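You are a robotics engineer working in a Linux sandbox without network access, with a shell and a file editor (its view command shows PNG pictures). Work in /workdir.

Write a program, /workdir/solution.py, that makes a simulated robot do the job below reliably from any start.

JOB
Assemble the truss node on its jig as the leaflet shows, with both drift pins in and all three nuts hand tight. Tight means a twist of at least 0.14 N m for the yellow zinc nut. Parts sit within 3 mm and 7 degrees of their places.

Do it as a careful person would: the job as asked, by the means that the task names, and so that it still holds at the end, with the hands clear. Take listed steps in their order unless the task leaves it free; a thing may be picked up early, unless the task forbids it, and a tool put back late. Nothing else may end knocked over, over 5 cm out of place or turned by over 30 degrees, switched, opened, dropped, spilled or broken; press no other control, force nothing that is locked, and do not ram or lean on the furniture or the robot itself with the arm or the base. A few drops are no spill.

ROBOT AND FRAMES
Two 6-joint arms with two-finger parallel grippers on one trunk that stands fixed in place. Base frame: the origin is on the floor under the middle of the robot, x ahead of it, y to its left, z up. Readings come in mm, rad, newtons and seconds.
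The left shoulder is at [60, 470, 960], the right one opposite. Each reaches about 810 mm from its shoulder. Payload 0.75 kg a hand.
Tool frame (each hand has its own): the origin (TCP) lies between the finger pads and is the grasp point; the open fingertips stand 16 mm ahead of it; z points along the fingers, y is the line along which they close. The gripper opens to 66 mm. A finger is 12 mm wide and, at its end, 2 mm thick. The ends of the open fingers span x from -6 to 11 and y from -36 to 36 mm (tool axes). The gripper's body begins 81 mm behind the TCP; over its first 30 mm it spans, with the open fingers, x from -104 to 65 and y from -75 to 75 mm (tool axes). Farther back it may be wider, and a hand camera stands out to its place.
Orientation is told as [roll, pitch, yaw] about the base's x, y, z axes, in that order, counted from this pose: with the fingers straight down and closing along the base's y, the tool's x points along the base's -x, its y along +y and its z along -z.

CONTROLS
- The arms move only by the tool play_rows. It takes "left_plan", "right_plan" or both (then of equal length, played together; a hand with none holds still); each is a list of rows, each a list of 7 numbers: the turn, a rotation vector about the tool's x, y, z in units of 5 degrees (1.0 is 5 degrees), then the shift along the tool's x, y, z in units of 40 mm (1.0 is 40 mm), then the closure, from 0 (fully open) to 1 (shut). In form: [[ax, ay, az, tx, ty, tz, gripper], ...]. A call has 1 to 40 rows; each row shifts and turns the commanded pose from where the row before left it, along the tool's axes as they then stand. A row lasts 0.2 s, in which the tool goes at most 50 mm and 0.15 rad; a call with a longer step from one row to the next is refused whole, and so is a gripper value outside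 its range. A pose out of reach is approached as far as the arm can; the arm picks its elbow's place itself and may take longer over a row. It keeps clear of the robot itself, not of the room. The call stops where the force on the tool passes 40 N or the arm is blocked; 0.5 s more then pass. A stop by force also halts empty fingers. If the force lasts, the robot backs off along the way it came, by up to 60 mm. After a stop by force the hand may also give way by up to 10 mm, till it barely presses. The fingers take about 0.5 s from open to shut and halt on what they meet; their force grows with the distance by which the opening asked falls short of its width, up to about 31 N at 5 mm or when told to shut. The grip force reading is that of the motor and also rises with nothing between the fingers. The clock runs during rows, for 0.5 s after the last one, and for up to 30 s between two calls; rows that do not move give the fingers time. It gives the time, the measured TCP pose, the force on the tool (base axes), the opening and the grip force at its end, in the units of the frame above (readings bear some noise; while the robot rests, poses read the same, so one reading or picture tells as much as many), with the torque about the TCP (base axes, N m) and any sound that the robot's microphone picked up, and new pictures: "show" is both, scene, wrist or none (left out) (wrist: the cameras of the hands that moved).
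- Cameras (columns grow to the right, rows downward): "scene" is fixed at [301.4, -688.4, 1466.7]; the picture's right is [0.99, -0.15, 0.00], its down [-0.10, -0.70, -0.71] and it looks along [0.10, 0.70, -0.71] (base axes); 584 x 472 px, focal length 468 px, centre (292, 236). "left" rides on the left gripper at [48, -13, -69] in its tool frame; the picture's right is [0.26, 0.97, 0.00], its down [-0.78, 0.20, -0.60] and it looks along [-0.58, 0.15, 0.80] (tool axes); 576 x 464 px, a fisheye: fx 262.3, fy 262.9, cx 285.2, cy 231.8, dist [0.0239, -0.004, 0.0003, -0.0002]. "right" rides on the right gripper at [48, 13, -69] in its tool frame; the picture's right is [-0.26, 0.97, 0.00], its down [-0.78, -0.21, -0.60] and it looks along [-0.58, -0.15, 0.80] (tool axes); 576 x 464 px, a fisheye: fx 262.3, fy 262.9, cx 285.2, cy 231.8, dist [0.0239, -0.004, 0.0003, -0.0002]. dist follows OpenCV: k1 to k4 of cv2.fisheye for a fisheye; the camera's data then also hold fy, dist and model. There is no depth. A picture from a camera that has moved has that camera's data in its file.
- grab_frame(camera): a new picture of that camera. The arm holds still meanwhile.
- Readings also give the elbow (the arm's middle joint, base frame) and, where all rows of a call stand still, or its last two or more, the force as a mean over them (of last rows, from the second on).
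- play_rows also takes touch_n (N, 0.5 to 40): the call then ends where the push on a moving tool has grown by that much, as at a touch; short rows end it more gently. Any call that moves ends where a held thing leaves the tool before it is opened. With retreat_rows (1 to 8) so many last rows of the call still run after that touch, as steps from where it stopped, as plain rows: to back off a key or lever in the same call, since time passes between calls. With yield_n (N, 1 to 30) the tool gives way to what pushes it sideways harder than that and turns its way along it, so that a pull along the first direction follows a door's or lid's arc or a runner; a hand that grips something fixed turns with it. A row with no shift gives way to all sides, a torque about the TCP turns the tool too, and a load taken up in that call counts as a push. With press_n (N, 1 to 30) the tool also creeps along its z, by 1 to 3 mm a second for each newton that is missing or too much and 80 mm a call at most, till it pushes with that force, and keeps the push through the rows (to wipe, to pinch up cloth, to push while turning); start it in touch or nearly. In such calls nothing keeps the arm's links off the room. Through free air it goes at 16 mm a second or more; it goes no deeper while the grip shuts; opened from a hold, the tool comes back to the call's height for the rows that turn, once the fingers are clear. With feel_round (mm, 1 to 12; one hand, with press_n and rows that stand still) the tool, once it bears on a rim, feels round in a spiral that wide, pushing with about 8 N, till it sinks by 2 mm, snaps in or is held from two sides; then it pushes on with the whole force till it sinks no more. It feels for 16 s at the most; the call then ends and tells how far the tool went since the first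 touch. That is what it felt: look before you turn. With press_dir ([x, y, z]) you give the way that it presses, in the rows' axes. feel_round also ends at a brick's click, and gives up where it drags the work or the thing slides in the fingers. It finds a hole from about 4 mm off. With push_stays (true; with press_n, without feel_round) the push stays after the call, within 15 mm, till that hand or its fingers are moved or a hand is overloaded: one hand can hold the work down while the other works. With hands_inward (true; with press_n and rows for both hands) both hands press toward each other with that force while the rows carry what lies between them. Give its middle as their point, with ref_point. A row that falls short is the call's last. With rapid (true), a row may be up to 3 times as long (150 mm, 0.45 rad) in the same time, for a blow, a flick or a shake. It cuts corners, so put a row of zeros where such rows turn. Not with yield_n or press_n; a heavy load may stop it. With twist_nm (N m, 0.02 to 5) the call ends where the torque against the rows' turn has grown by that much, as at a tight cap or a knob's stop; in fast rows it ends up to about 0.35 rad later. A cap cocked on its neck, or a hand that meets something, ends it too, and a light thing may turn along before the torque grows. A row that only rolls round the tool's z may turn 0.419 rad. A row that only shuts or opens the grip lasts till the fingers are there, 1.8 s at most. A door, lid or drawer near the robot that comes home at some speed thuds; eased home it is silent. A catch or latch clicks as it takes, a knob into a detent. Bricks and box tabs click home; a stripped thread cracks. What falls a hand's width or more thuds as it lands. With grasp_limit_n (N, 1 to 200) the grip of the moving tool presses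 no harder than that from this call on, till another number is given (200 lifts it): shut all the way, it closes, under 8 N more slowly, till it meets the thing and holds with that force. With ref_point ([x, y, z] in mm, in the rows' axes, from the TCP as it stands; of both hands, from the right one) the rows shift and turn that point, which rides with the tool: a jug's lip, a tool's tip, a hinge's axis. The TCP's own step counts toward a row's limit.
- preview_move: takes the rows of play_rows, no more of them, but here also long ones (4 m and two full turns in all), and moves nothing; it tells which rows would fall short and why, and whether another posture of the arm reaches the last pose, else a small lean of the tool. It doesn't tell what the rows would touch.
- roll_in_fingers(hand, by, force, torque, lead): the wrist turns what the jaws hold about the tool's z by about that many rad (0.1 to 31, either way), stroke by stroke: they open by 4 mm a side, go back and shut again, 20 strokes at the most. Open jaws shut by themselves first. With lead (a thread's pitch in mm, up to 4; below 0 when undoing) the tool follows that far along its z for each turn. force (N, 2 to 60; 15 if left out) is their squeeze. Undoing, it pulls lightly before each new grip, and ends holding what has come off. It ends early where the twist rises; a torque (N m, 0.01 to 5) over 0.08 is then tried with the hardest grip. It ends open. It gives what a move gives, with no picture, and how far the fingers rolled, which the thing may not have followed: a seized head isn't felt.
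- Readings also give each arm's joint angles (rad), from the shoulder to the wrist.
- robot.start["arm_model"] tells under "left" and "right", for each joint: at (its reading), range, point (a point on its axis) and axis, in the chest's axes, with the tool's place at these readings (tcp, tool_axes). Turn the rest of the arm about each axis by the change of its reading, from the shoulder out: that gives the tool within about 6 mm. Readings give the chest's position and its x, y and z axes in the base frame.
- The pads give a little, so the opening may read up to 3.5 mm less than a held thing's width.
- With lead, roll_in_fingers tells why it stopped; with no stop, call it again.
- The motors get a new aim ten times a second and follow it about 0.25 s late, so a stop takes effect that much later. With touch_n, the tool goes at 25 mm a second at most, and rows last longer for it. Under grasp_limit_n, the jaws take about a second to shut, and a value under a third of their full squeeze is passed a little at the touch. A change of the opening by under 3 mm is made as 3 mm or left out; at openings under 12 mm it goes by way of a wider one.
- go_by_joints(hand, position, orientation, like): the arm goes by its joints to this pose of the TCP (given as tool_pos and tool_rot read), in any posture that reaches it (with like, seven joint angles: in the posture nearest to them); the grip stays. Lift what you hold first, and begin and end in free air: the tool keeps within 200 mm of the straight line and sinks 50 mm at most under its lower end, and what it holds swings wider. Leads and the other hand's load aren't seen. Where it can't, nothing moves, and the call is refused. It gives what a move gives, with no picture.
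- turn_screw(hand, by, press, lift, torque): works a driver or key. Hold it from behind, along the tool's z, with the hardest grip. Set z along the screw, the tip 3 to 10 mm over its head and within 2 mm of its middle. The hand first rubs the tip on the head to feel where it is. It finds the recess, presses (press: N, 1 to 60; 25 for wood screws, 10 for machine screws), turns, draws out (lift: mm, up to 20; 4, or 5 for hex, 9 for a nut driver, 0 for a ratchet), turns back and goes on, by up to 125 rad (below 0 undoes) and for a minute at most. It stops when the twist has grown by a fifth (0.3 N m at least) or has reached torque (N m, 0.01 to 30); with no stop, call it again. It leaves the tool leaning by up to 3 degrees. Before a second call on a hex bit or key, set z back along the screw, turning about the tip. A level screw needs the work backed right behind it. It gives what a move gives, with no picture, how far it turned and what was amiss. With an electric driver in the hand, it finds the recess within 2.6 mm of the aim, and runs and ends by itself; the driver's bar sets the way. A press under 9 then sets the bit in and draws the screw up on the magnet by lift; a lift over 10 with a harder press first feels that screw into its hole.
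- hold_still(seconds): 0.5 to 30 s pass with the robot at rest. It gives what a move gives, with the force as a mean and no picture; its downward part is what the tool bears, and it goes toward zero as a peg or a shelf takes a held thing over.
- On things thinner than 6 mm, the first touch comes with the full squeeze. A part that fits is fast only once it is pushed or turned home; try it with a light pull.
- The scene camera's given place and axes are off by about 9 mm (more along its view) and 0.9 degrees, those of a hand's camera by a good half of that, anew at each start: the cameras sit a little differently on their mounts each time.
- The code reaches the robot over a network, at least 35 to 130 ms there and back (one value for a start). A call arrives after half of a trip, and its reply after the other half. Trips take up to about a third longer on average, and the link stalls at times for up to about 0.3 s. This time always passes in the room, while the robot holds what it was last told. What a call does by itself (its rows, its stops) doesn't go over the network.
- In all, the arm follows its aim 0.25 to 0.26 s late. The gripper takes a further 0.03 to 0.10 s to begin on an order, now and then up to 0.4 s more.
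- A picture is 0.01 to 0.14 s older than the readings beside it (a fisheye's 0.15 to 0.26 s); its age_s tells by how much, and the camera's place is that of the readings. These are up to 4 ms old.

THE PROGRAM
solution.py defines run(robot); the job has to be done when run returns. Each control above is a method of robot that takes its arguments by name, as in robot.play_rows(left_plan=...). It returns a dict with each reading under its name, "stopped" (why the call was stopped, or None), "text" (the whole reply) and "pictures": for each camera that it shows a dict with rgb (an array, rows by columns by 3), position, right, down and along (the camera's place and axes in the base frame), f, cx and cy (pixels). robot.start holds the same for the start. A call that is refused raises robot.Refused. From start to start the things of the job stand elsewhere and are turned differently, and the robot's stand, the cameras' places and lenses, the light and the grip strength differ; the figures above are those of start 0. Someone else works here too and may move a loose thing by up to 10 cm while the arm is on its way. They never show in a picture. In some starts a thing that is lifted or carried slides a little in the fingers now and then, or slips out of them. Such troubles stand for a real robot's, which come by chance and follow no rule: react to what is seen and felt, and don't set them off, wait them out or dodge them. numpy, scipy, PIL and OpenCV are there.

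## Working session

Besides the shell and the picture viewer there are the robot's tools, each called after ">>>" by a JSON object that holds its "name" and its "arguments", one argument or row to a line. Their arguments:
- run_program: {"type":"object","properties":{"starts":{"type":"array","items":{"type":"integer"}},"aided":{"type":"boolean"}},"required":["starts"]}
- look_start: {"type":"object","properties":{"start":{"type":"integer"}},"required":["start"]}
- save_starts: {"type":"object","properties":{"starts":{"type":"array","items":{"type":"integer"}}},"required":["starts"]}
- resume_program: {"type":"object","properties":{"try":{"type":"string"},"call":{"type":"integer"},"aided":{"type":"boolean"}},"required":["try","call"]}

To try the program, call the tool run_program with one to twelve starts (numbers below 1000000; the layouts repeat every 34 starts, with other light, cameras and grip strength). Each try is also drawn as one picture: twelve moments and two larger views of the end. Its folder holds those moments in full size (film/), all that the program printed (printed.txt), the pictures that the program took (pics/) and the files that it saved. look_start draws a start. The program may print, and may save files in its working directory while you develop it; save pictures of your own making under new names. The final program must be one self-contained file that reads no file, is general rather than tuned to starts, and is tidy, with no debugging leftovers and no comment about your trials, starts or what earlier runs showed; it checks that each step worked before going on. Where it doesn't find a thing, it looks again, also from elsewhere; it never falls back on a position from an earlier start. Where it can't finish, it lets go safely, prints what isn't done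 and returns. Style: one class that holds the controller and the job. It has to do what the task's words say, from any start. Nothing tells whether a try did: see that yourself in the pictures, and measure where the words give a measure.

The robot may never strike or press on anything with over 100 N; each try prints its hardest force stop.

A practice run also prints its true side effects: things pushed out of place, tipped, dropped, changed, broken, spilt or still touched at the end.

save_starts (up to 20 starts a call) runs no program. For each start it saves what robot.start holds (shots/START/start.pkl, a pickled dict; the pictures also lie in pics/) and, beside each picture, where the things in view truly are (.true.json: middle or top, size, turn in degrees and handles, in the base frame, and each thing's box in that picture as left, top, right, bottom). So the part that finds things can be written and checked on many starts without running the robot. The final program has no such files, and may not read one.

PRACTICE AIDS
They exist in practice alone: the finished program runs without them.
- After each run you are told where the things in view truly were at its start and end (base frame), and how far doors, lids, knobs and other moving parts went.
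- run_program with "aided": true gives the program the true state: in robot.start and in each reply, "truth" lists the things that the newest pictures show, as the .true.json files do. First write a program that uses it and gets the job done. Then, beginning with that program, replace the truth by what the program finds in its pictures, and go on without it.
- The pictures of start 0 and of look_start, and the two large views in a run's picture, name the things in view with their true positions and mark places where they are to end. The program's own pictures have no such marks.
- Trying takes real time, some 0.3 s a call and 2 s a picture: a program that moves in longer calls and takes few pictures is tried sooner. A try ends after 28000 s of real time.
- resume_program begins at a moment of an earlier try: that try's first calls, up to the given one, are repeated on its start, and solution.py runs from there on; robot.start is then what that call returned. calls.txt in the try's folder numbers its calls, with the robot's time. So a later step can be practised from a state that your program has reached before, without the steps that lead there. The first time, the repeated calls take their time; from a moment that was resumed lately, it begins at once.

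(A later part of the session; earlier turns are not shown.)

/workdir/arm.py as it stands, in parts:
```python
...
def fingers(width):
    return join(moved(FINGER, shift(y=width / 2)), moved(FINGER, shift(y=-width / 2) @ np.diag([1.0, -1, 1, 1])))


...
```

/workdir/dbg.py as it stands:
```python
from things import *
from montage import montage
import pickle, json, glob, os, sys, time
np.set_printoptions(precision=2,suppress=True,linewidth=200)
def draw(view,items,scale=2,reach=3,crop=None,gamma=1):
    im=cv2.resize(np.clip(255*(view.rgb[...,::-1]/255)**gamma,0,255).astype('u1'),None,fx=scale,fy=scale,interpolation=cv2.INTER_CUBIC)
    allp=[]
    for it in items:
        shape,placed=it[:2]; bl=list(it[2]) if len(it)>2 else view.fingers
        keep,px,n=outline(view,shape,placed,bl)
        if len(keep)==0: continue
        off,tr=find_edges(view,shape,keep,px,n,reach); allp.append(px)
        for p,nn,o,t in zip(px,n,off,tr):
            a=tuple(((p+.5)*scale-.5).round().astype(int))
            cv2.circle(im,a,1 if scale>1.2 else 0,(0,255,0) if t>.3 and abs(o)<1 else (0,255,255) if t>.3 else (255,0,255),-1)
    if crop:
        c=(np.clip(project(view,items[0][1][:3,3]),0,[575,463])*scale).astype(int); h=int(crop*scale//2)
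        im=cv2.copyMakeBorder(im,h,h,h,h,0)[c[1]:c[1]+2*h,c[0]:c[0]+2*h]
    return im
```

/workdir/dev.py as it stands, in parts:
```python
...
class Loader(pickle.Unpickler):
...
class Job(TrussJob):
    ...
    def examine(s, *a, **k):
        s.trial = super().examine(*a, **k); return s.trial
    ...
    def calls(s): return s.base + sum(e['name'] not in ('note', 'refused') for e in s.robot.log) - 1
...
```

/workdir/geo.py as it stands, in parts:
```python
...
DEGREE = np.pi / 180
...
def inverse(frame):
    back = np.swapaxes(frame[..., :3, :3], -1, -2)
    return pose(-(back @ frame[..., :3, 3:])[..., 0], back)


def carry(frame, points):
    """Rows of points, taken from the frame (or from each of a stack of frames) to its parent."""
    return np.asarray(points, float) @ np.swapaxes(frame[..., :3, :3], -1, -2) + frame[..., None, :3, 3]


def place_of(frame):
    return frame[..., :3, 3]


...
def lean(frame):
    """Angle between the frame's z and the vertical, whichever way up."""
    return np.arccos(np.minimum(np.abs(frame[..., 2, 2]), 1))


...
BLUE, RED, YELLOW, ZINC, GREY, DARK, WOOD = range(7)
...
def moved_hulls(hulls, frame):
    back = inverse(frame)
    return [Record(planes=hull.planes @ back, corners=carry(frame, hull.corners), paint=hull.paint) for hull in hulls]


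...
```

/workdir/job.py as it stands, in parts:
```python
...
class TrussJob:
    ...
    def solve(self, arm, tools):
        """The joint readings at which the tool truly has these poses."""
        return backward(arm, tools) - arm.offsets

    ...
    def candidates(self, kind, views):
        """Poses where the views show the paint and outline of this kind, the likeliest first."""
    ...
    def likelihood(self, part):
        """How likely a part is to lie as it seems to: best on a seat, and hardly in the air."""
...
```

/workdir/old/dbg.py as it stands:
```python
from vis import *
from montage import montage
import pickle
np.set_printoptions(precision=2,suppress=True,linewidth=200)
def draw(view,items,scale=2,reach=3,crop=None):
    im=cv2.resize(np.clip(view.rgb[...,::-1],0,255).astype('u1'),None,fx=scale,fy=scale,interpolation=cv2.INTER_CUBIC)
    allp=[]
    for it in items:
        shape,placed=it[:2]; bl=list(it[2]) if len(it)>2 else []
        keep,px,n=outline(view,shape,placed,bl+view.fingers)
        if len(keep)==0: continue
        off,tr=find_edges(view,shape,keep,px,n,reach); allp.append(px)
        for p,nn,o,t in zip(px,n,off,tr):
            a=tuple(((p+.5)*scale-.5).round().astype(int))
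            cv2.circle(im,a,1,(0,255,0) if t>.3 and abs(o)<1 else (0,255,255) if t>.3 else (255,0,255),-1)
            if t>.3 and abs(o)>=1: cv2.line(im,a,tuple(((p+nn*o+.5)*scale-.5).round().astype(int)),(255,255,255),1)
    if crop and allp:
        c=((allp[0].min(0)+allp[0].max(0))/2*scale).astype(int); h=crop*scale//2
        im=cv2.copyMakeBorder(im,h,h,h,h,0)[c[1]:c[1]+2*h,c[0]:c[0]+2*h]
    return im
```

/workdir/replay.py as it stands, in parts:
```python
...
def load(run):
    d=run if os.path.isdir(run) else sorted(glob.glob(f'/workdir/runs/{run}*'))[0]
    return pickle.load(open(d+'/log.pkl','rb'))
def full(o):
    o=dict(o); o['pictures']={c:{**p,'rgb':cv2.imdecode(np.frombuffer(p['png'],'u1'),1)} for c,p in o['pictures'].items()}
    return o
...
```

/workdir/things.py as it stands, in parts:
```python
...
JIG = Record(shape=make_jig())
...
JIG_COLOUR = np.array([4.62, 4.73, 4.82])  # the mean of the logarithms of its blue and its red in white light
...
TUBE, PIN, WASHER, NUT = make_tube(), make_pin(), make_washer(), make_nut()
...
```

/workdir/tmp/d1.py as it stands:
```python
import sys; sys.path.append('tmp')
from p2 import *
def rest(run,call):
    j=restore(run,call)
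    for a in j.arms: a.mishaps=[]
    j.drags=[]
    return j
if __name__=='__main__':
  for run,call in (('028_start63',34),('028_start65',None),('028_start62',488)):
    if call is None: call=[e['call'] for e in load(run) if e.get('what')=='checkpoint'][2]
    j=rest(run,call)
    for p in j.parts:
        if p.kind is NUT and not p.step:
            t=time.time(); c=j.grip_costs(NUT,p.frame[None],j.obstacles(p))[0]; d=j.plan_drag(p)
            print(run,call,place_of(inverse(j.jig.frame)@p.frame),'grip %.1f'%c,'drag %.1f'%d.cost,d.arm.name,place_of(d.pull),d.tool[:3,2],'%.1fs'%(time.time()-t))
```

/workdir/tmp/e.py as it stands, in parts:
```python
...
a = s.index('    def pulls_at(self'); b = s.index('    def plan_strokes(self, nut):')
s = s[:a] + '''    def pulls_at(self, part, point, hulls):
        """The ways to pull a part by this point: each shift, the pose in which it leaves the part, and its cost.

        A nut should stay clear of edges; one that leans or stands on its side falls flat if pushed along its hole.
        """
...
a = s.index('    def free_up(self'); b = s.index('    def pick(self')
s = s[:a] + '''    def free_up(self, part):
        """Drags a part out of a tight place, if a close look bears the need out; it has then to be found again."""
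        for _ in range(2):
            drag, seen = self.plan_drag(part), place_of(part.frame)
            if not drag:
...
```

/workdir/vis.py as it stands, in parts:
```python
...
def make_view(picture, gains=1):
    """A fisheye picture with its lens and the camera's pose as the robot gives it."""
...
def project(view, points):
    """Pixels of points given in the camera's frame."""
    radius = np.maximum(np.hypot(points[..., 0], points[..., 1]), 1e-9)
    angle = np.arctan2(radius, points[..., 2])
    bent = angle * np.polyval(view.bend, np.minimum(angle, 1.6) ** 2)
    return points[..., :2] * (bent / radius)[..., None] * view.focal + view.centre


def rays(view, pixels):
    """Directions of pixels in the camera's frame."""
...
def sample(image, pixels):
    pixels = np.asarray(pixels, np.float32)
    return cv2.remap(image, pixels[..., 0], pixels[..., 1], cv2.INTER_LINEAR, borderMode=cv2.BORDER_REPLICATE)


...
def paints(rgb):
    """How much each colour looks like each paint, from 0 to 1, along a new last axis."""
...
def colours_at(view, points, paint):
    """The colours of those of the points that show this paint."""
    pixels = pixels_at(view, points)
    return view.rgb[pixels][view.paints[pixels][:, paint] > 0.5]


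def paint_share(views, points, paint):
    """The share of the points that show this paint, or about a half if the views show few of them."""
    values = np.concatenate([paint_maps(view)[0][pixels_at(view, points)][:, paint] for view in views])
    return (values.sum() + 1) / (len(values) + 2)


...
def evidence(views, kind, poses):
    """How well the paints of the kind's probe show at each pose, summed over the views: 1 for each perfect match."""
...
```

View /workdir/tmp/o.png

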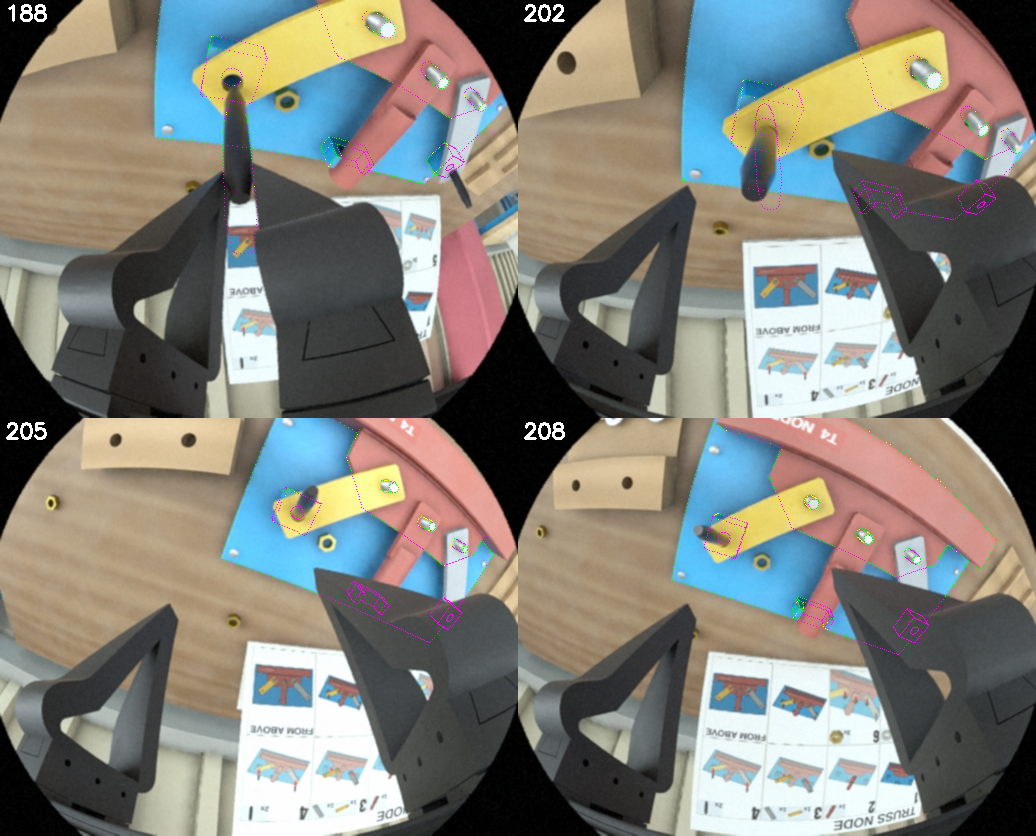

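```bash
cd /workdir && cat > tmp/e1.py <<'E'
from replay import *
import glob,os,io
exec(open('dev.py').read().split('class Logged')[0])
runs=sys.argv[1:]
for run in runs:
    log=load(run); calls=[e for e in log if e['name']!='note']
    cp=[e for e in log if e.get('what')=='checkpoint'][-1]; st=Loader(io.BytesIO(cp['state'])).load(); gains={a.name:a.gains for a in st['arms']}
    lv={'left':[],'right':[]}; pins=[]
    jn={e['view']:e for e in log if e.get('what')=='jig'}
    for i,e in list(jn.items())[::6]:
        o=full(calls[i]['o']); v=make_view(o['pictures'][e['arm']],gains[e['arm']]); v.frame=e['frame']; v.fingers=moved_hulls(fingers(66).hulls,inverse(e['camera']))
        logs=[]
        for paint in (BLUE,RED):
            c=colours_at(v,carry(e['jig'],JIG.probe.points[(JIG.probe.paint==paint)&(JIG.probe.weight>0)]),paint)
            if len(c)>=10: logs.append(np.median(np.log(c+4),0))
        if len(logs)==2: lv[e['arm']].append(np.exp((np.mean(logs,0)-JIG_COLOUR).mean()))
    for e in log:
        if e.get('what')=='inspect' and e['kind']=='drift pin' and (e.get('confirm') or abs(e['onjig'][2,3]-54.5)<.01):
            i=e['view']; arm=jn[i]['arm']; v=make_view(full(calls[i]['o'])['pictures'][arm],gains[arm])
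            px=project(v,carry(e['placed'],[(0,0,z) for z in np.linspace(0,30,8)])); b=sample(v.rgb,px[None])[0].max(-1)
            pins.append('%d(%.2f)'%(np.median(b),e['share']))
    print(run,{k:(np.percentile(x,(5,50,95)).round(2).tolist() if x else None) for k,x in lv.items()},'g %.2f %.2f'%(gains['left'].mean(),gains['right'].mean()),pins[:4],flush=True)
E
timeout 550 python tmp/e1.py 043_start196 037_start201 039_start179 033_start38 043_start194 043_start195 043_start200 043_start202 043_start203 043_start213 042_start182 042_start183 042_start184 042_start185 042_start186 042_start187
```

```text
043_start196 {'left': [0.83, 0.83, 0.83], 'right': [0.85, 0.96, 1.05]} g 0.82 0.77 ['28(0.89)', '59(0.16)', '39(0.72)']
037_start201 {'left': [0.94, 1.0, 1.04], 'right': [0.91, 0.99, 1.07]} g 0.69 0.83 ['32(0.95)', '34(0.92)']
039_start179 {'left': [0.94, 1.02, 1.08], 'right': [0.93, 0.99, 1.05]} g 0.80 0.91 ['28(0.95)', '41(0.84)']
033_start38 {'left': [0.86, 0.89, 1.0], 'right': [0.97, 0.97, 0.97]} g 0.73 0.75 ['29(0.95)', '34(0.92)', '34(0.84)']
043_start194 {'left': [0.88, 1.02, 1.15], 'right': [0.87, 0.93, 1.06]} g 1.07 0.97 ['24(0.78)', '31(0.88)']
043_start195 {'left': [0.95, 1.04, 1.09], 'right': [0.84, 0.91, 0.97]} g 0.91 0.99 ['33(0.92)', '30(0.92)']
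043_start200 {'left': [0.84, 0.87, 0.96], 'right': [0.96, 0.96, 0.96]} g 1.08 1.02 ['25(0.95)', '46(0.71)']
043_start202 {'left': None, 'right': [0.92, 0.97, 1.01]} g 0.91 0.69 ['27(0.96)', '33(0.90)']
043_start203 {'left': [0.58, 0.8, 1.02], 'right': [0.87, 0.94, 1.03]} g 0.86 0.92 ['22(0.88)', '31(0.75)']
043_start213 {'left': [0.95, 0.98, 1.05], 'right': [0.94, 0.97, 1.01]} g 0.93 0.95 ['28(0.92)', '29(0.84)']
042_start182 {'left': [0.71, 0.91, 1.1], 'right': [1.02, 1.02, 1.02]} g 0.83 0.81 ['26(0.73)', '33(0.95)']
042_start183 {'left': [0.8, 0.88, 0.94], 'right': [0.91, 0.98, 0.98]} g 0.92 0.89 ['22(0.98)', '26(0.95)']
042_start184 {'left': [0.91, 0.95, 1.03], 'right': [0.84, 0.89, 0.92]} g 0.78 0.79 ['27(0.95)', '31(0.93)']
042_start185 {'left': None, 'right': [0.97, 1.02, 1.08]} g 1.09 1.04 ['27(0.88)', '32(0.86)']
042_start186 {'left': [0.96, 1.03, 1.11], 'right': [0.92, 0.92, 0.92]} g 1.05 0.94 ['28(0.97)', '25(0.95)', '29(0.70)']
042_start187 {'left': [0.91, 0.96, 1.01], 'right': [0.97, 0.97, 0.97]} g 1.05 0.99 ['25(0.85)', '28(0.92)']
```

```bash
cd /workdir && cat > tmp/e2.py <<'E'
from replay import *
import io
exec(open('dev.py').read().split('class Logged')[0])
run='043_start196'
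log=load(run); calls=[e for e in log if e['name']!='note']
cp=[e for e in log if e.get('what')=='checkpoint'][-1]; st=Loader(io.BytesIO(cp['state'])).load(); gains={a.name:a.gains for a in st['arms']}
jn={e['view']:e for e in log if e.get('what')=='jig'}
ims=[]
for i,(cx,cy) in ((188,(262,165)),(202,(270,180)),(205,(338,95)),(208,(215,130))):
    arm=jn[i]['arm']; v=make_view(full(calls[i]['o'])['pictures'][arm],gains[arm])
    c=v.rgb[cy-60:cy+60,cx-40:cx+40]; d=paints(c)[...,DARK]
    ims.append(np.vstack([c,np.dstack([d*255]*3)]))
    print(i,c[60 if i!=202 else 70,26:56:2].max(-1).round().astype(int), c[62,40].round())
cv2.imwrite('tmp/o.png',cv2.resize(np.hstack(ims).clip(0,255).astype('u1'),None,fx=3,fy=3,interpolation=0)[...,::-1])
E
python tmp/e2.py
```

```text
188 [88 44 37 34 32 32 34 36 36 32 30 36 34 31 43] [28. 29. 35.]
202 [48 46 43 43 41 40 38 34 37 43 50 55 60 59 73] [33. 34. 36.]
205 [168 167 151  93  64  59  57  52  49  53  59  62  73 155 202] [37. 44. 55.]
208 [ 62  44  38  41  43  44  43  45  51  61  71  82  96 112 129] [40. 41. 45.]
```

View /workdir/tmp/o.png

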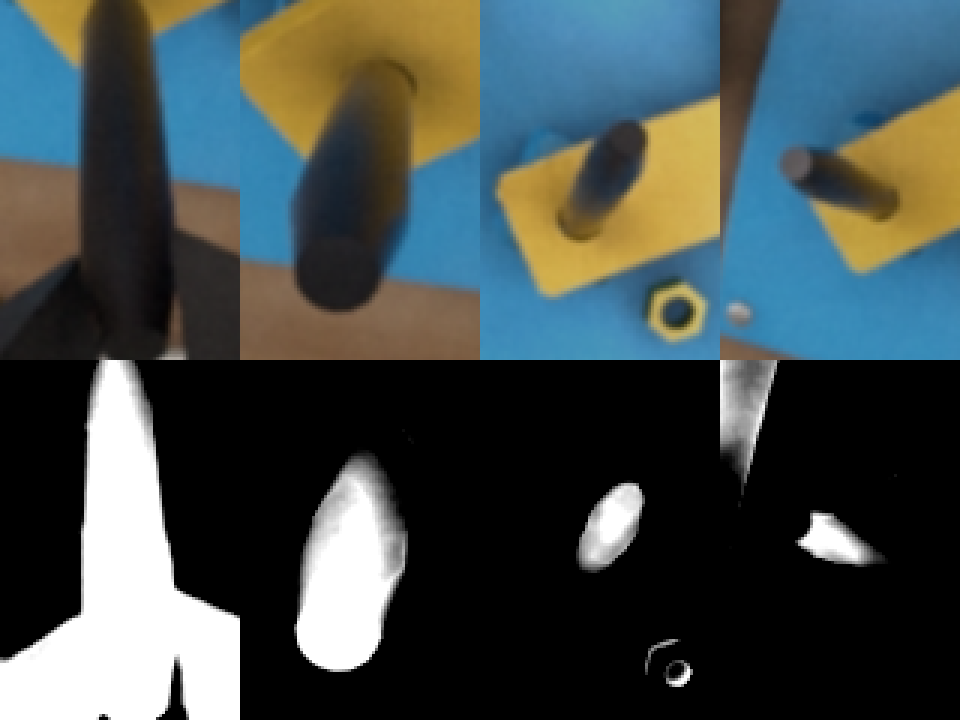

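```bash
cd /workdir && python views.py 043_start196 185 188 196 202 -crop=70 -s=2.6 -c=4; python - <<'E'
from replay import *
log=load('043_start196')
for e in log:
    if e.get('view') in (179,185,188,190,196,202):
        if e['what']=='jig': print(e['view'],'jig %.2f n %.0f'%(e['share'],e['count']),e['change'][:3],e['change'][3:]/DEGREE)
        if e['what']=='held': print('   held',e['frame'][:3,3],e['frame'][:3,2])
E
```

```text
179 jig 0.82 n 118 [ 1.13  0.25 -0.06] [-0.01  0.14 -0.04]
185 jig 0.73 n 372 [-0.15  0.01 -0.11] [-0.02 -0.02 -0.05]
   held [ 8.96  0.27 20.87] [-0.38 -0.01 -0.92]
188 jig 0.76 n 480 [-0.26  0.36 -0.29] [-0.04 -0.03  0.03]
   held [ 9.19  0.3  21.4 ] [-0.38 -0.01 -0.93]
190 jig 0.77 n 473 [-0.05 -0.02 -0.14] [ 0.01 -0.   -0.01]
   held [ 9.78  0.32 22.02] [-0.39 -0.   -0.92]
196 jig 0.74 n 415 [-0.2   0.2  -0.34] [-0.01 -0.02 -0.01]
   held [ 7.95  0.37 22.39] [-0.35 -0.01 -0.94]
202 jig 0.71 n 149 [ 0.26 -0.17  0.41] [0.01 0.06 0.03]
```

View /workdir/tmp/o.png

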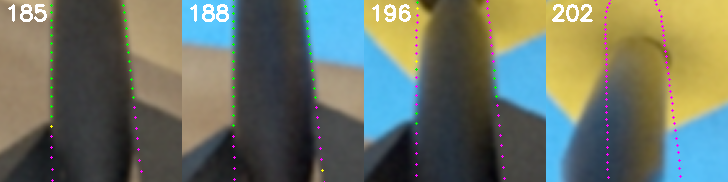

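```bash
cd /workdir && cat tmp/p2.py | head -20; cat > tmp/e3.py <<'E'
import sys; sys.path.append('tmp')
from d1 import *
run='043_start196'
log=load(run); calls=[e for e in log if e['name']!='note']; jn={e['view']:e for e in log if e.get('what')=='jig'}
def getview(j,i):
    e=jn[i]; arm=j.arms[e['arm']=='right']; v=make_view(full(calls[i]['o'])['pictures'][arm.name],arm.gains); v.arm=arm; v.frame=j.jig.frame@inverse(e['jig'])@e['frame']; v.width=66; v.fingers=moved_hulls(fingers(66).hulls,inverse(arm.camera)); return v
j=rest(run,202); nominal=j.jig.frame@j.steps[4].frame
def rep(p): return '%s lean %.1f n %.0f share %.2f like %.2f'%(place_of(inverse(j.jig.frame)@p.frame).round(1),lean(p.frame)/DEGREE,p.count,p.share,j.likelihood(p))
for idx in ([202],[205,208],[214,217]):
    views=[getview(j,i) for i in idx]
    print(idx,'nominal',rep(j.examine(PIN,nominal,views,4,0.15 if len(idx)==1 else 1.0)),'ev',evidence(views,PIN,nominal[None]),'paint',paint_share(views,carry(nominal,[(0,0,z) for z in range(5,40,2)]),DARK))
    if len(idx)>1:
        for f,s in j.candidates(PIN,views): print('   ',place_of(inverse(j.jig.frame)@f).round(),'%.2f'%s,rep(j.examine(PIN,f,views,4,1.0)))
E
python tmp/e3.py
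```

```text
from replay import *
import io
exec(open('dev.py').read().split('class Logged')[0])
def restore(run, call=None):
    log=load(run); e=next(e for e in log if e.get('what')=='checkpoint' and (call is None or e['call']==call))
    j=TrussJob(Replay(log)); vars(j).update(Loader(io.BytesIO(e['state'])).load()); return j
if __name__=='__main__':
  for run in ('019_start20','019_start11'):
    j=restore(run); t=next(p for p in j.parts if p.kind is TUBE); print(run, t.frame.round(2), j.jig.frame[:3,3], [(b.kind is LEAFLET, b.frame[:3,3].round(), heading(b.frame)) for b in j.furniture])
    print([x for x in truth(int(run[9:])) if 'tube' in x['name'] or 'rest' in x['name']])
    for arm in j.arms:
        for name,f in (('src',t.frame),('dst',j.jig.frame@make_steps()[0].frame)):
            a=j.holds(arm,TUBE,f[None],TUBE.grips)[0][0]; b=j.holds(arm,TUBE,f[None],TUBE.grips,j.obstacles(t))[0][0]
            print(arm.name,name,np.isfinite(a).sum(),a.min(),np.isfinite(b).sum(),b.min())
[202] nominal [ 137.9 -137.9   54.5] lean 0.0 n 9 share 0.14 like 4.00 ev [-0.07] paint 0.548089
[205, 208] nominal [ 134.1 -140.4   54.3] lean 21.7 n 26 share 0.40 like 4.00 ev [-0.58] paint 0.02631579
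    [ 104. -260.   52.] 1.13 [ 104.6 -260.4   50.5] lean 17.4 n 16 share 1.00 like 4.00
    [ 113. -200.   58.] 0.36 [ 115.2 -199.6   57.9] lean 0.2 n 59 share 0.82 like 0.40
[214, 217] nominal [ 132.5 -138.    56.3] lean 25.3 n 54 share 0.77 like 4.00 ev [-0.47] paint 0.09595418
    [ 104. -264.   56.] 1.16 [ 102.6 -263.2   55.9] lean 0.0 n 63 share 0.50 like 4.00
    [ 107. -200.    6.] 0.66 [ 106.7 -200.     5.6] lean 87.9 n 31 share 0.20 like 1.00
    [ 110. -209.   47.] 0.55 [ 108.3 -209.1   47.2] lean 23.4 n 43 share 0.41 like 0.40
    [ 103. -207.   28.] 0.44 [ 102.3 -205.4   28.5] lean 86.4 n 73 share 0.35 like 1.00
    [ 396. -628.   36.] 0.35 [ 396.5 -621.5   27.9] lean 89.9 n 73 share 0.37 like 0.90
    [  82. -211.   48.] 0.24 [  82.5 -211.1   48.1] lean 4.6 n 18 share 0.20 like 0.40
```

```bash
cd /workdir && cat >> tmp/e3.py <<'E'
def tri(pairs):
    A=np.zeros((3,3)); b=np.zeros(3)
    for i,px in pairs:
        v=getview(j,i); f=inverse(j.jig.frame)@v.frame; d=f[:3,:3]@rays(v,[px])[0]; P=np.eye(3)-np.outer(d,d); A+=P; b+=P@f[:3,3]
    return np.linalg.solve(A,b).round(1)
print('top',tri([(205,(348,82)),(208,(200.7,125)),(202,(230+97/3,120+273/3))]),'base',tri([(205,(331,109)),(208,(228,138))]))
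E
sed -i 's/^for idx in .*/for idx in []:/' tmp/e3.py; python tmp/e3.py; python show.py 043_start196 186 202 -v | grep -v "jig v" | cut -c1-160;  python show.py 043_start196 240 470 -q 2>/dev/null | grep "inspect\|enter\|== " | cut -c1-150 | awk '/inspect|enter/' | tail -16
```

```text
top [ 112.7 -150.5  112.3] base [ 140.8 -136.4   41.8]
186 go_by_joints place/travel/set_aim/jump 0 t 327.4 right [477.1, -366.2, 867.6] w 12.1 F [1.3, -0.4, -4.6] 
187 play_rows travel/follow/follow/play 16 t 331.2 right [497.3, -153.8, 880.1] w 12.1 F [-0.3, 0.3, 2.3] 
   held drift pin v188 share 0.10 n 7 change [0.35 0.08 0.48] [ 0.05 -0.34 -0.18] w 12.1
189 play_rows go/follow/follow/play 5 t 333.3 right [498.3, -153.3, 875.3] w 12.1 F [-0.6, -0.4, 8.9] 
   go place miss [1.6  1.98 8.39] turn [-0.15 -1.02  0.03] z 862.8
   held drift pin v190 share 0.14 n 10 change [0.33 0.08 0.73] [ 0.12  0.68 -0.11] w 12.1
191 go_by_joints go/follow/follow/jump 0 t 334.5 right [504.5, -150.9, 875.0] w 12.1 F [0.0, 0.3, 15.6] 
   go settle miss [ 8.1   4.79 17.25] turn [-0.11 -2.26  0.24] z 853.6
192 go_by_joints go/follow/follow/jump 0 t 335.3 right [503.7, -151.7, 872.1] w 12.2 F [1.3, -0.1, 20.0] 
   go settle miss [ 7.37  4.   14.35] turn [-0.07 -2.46  0.08] z 853.6
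193 go_by_joints go/follow/follow/jump 0 t 336.2 right [500.5, -153.7, 864.8] w 12.4 F [0.3, -0.2, 19.9] 
   go settle miss [3.77 1.8  7.11] turn [-0.12 -1.21 -0.05] z 853.6
194 go_by_joints go/follow/follow/jump 0 t 337.0 right [497.3, -155.0, 857.8] w 12.9 F [-0.2, -0.2, 18.7] 
   go settle miss [0.29 0.35 0.19] turn [-0.13 -0.2  -0.13] z 853.6
195 play_rows go/follow/follow/play 7 t 339.0 right [493.1, -157.0, 841.6] w 12.2 F [-2.2, -1.7, 18.6] 
   go enter miss [-4.37 -1.84 -4.93] turn [-0.1   1.06 -0.31] z 842.6
   held drift pin v196 share 0.08 n 6 change [-0.85  0.01 -0.04] [-0.03 -2.54  0.21] w 12.2
   enter {'ok': True, 'misses': 0}
197 play_rows go/follow/follow/play 8 t 341.6 right [492.7, -157.3, 814.1] w 12.1 F [-7.3, -5.7, 16.8] 
   go place miss [-4.29 -1.6  -5.9 ] turn [-0.04  1.23  0.01] z 816.7
198 play_rows go/follow/follow/play 5 t 343.2 right [492.6, -157.7, 814.6] w 12.1 F [1.6, 2.1, -2.9] 
   go place miss [-4.45 -1.99 -5.39] turn [-0.1   1.31  0.15] z 816.7
199 play_rows place/let_go/set_fingers/play 2 t 344.4 right [493.7, -159.0, 814.6] w 22.1 F [2.3, 1.9, -2.2] 
200 play_rows go/follow/follow/play 8 t 346.6 right [487.1, -162.5, 846.9] w 22.1 F [1.6, 1.1, -4.3] 
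   go let_go miss [ -6.97  -4.16 -12.43] turn [0.1  2.06 0.2 ] z 856.4
201 play_rows place/let_go/set_fingers/play 2 t 347.9 right [487.9, -162.7, 848.1] w 66.0 F [0.6, 0.6, -2.6] 
   inspect drift pin v202 share 0.16 n 10 change [0. 0. 0.] at [ 492.82 -162.96  794.49] onjig [ 137.89 -137.89   54.5 ] yaw -45.0 lean 0.0
   mishap {}
== right drift pin call 202 index 202
   inspect drift pin v304 share 0.56 n 32 change [-1.74  4.99 -2.74] at [ 455.67 -285.51  782.91] onjig [ 101.87 -260.97   42.88] yaw -8.2 lean 27.4
   inspect drift pin v307 share 0.29 n 16 change [0. 0. 0.] at [ 455.67 -285.51  782.91] onjig [ 101.87 -260.97   42.88] yaw -8.2 lean 27.4
   inspect drift pin v316 share 0.83 n 44 change [ 5.55 -6.9  -2.36] at [ 472.3  -373.06  793.12] onjig [ 119.36 -348.37   53.09] yaw 171.9 lean 14.6
   inspect drift pin v319 share 0.80 n 41 change [ 0.1  -3.16 -2.01] at [ 472.41 -376.21  791.11] onjig [ 119.49 -351.54   51.08] yaw 174.3 lean 31.8
   inspect drift pin v334 share 0.43 n 32 change [-0.98 -5.56  0.5 ] at [ 487.97 -166.61  803.18] onjig [ 132.91 -141.79   63.21] yaw 14.0 lean 18.6
   inspect drift pin v343 share 0.81 n 42 change [-5.12 -1.1  -2.08] at [ 453.53 -283.79  791.52] onjig [  99.71 -259.32   51.52] yaw -140.7 lean 28.2
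   inspect drift pin v358 share 0.83 n 43 change [-1.55  6.12 -2.18] at [ 454.44 -285.5   791.04] onjig [ 100.63 -261.04   51.04] yaw 103.8 lean 20.2
   inspect drift pin v373 share 0.82 n 42 change [ 3.58  5.43 -1.47] at [ 459.9  -286.19  790.91] onjig [ 106.09 -261.68   50.91] yaw -55.9 lean 11.4
   inspect drift pin v376 share 0.60 n 39 change [ 2.28  2.27 -1.77] at [ 462.19 -283.92  789.14] onjig [ 108.35 -259.39   49.14] yaw -56.5 lean 28.5
   inspect drift pin v391 share 0.82 n 41 change [-2.1  -1.59 -2.11] at [ 454.77 -292.7   788.74] onjig [ 101.02 -268.26   48.74] yaw -159.6 lean 30.2
   inspect drift pin v406 share 0.82 n 42 change [ 4.1  -5.78 -2.35] at [ 471.88 -372.95  790.14] onjig [ 118.94 -348.35   50.12] yaw -174.2 lean 16.6
   inspect drift pin v409 share 0.59 n 38 change [ 1.35 -1.69 -1.05] at [ 473.24 -374.64  789.09] onjig [ 120.31 -350.03   49.07] yaw -173.0 lean 25.9
   inspect drift pin v424 share 0.67 n 49 change [-0.39 -4.83  0.59] at [ 488.29 -167.17  803.05] onjig [ 133.17 -142.45   63.09] yaw 5.8 lean 20.8
   enter {'ok': True, 'misses': 0}
   inspect drift pin v454 share 0.72 n 47 change [ 0.52 -0.45  0.3 ] at [ 493.56 -163.13  794.77] onjig [ 138.42 -138.33   54.8 ] yaw -45.0 lean 1.2
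   inspect washer v457 share 0.82 n 58 change [ 0.52  0.79 -0.34] at [ 371.67 -283.11  759.15] onjig [  17.82 -259.5    19.17] yaw -155.6 lean 0.0
```

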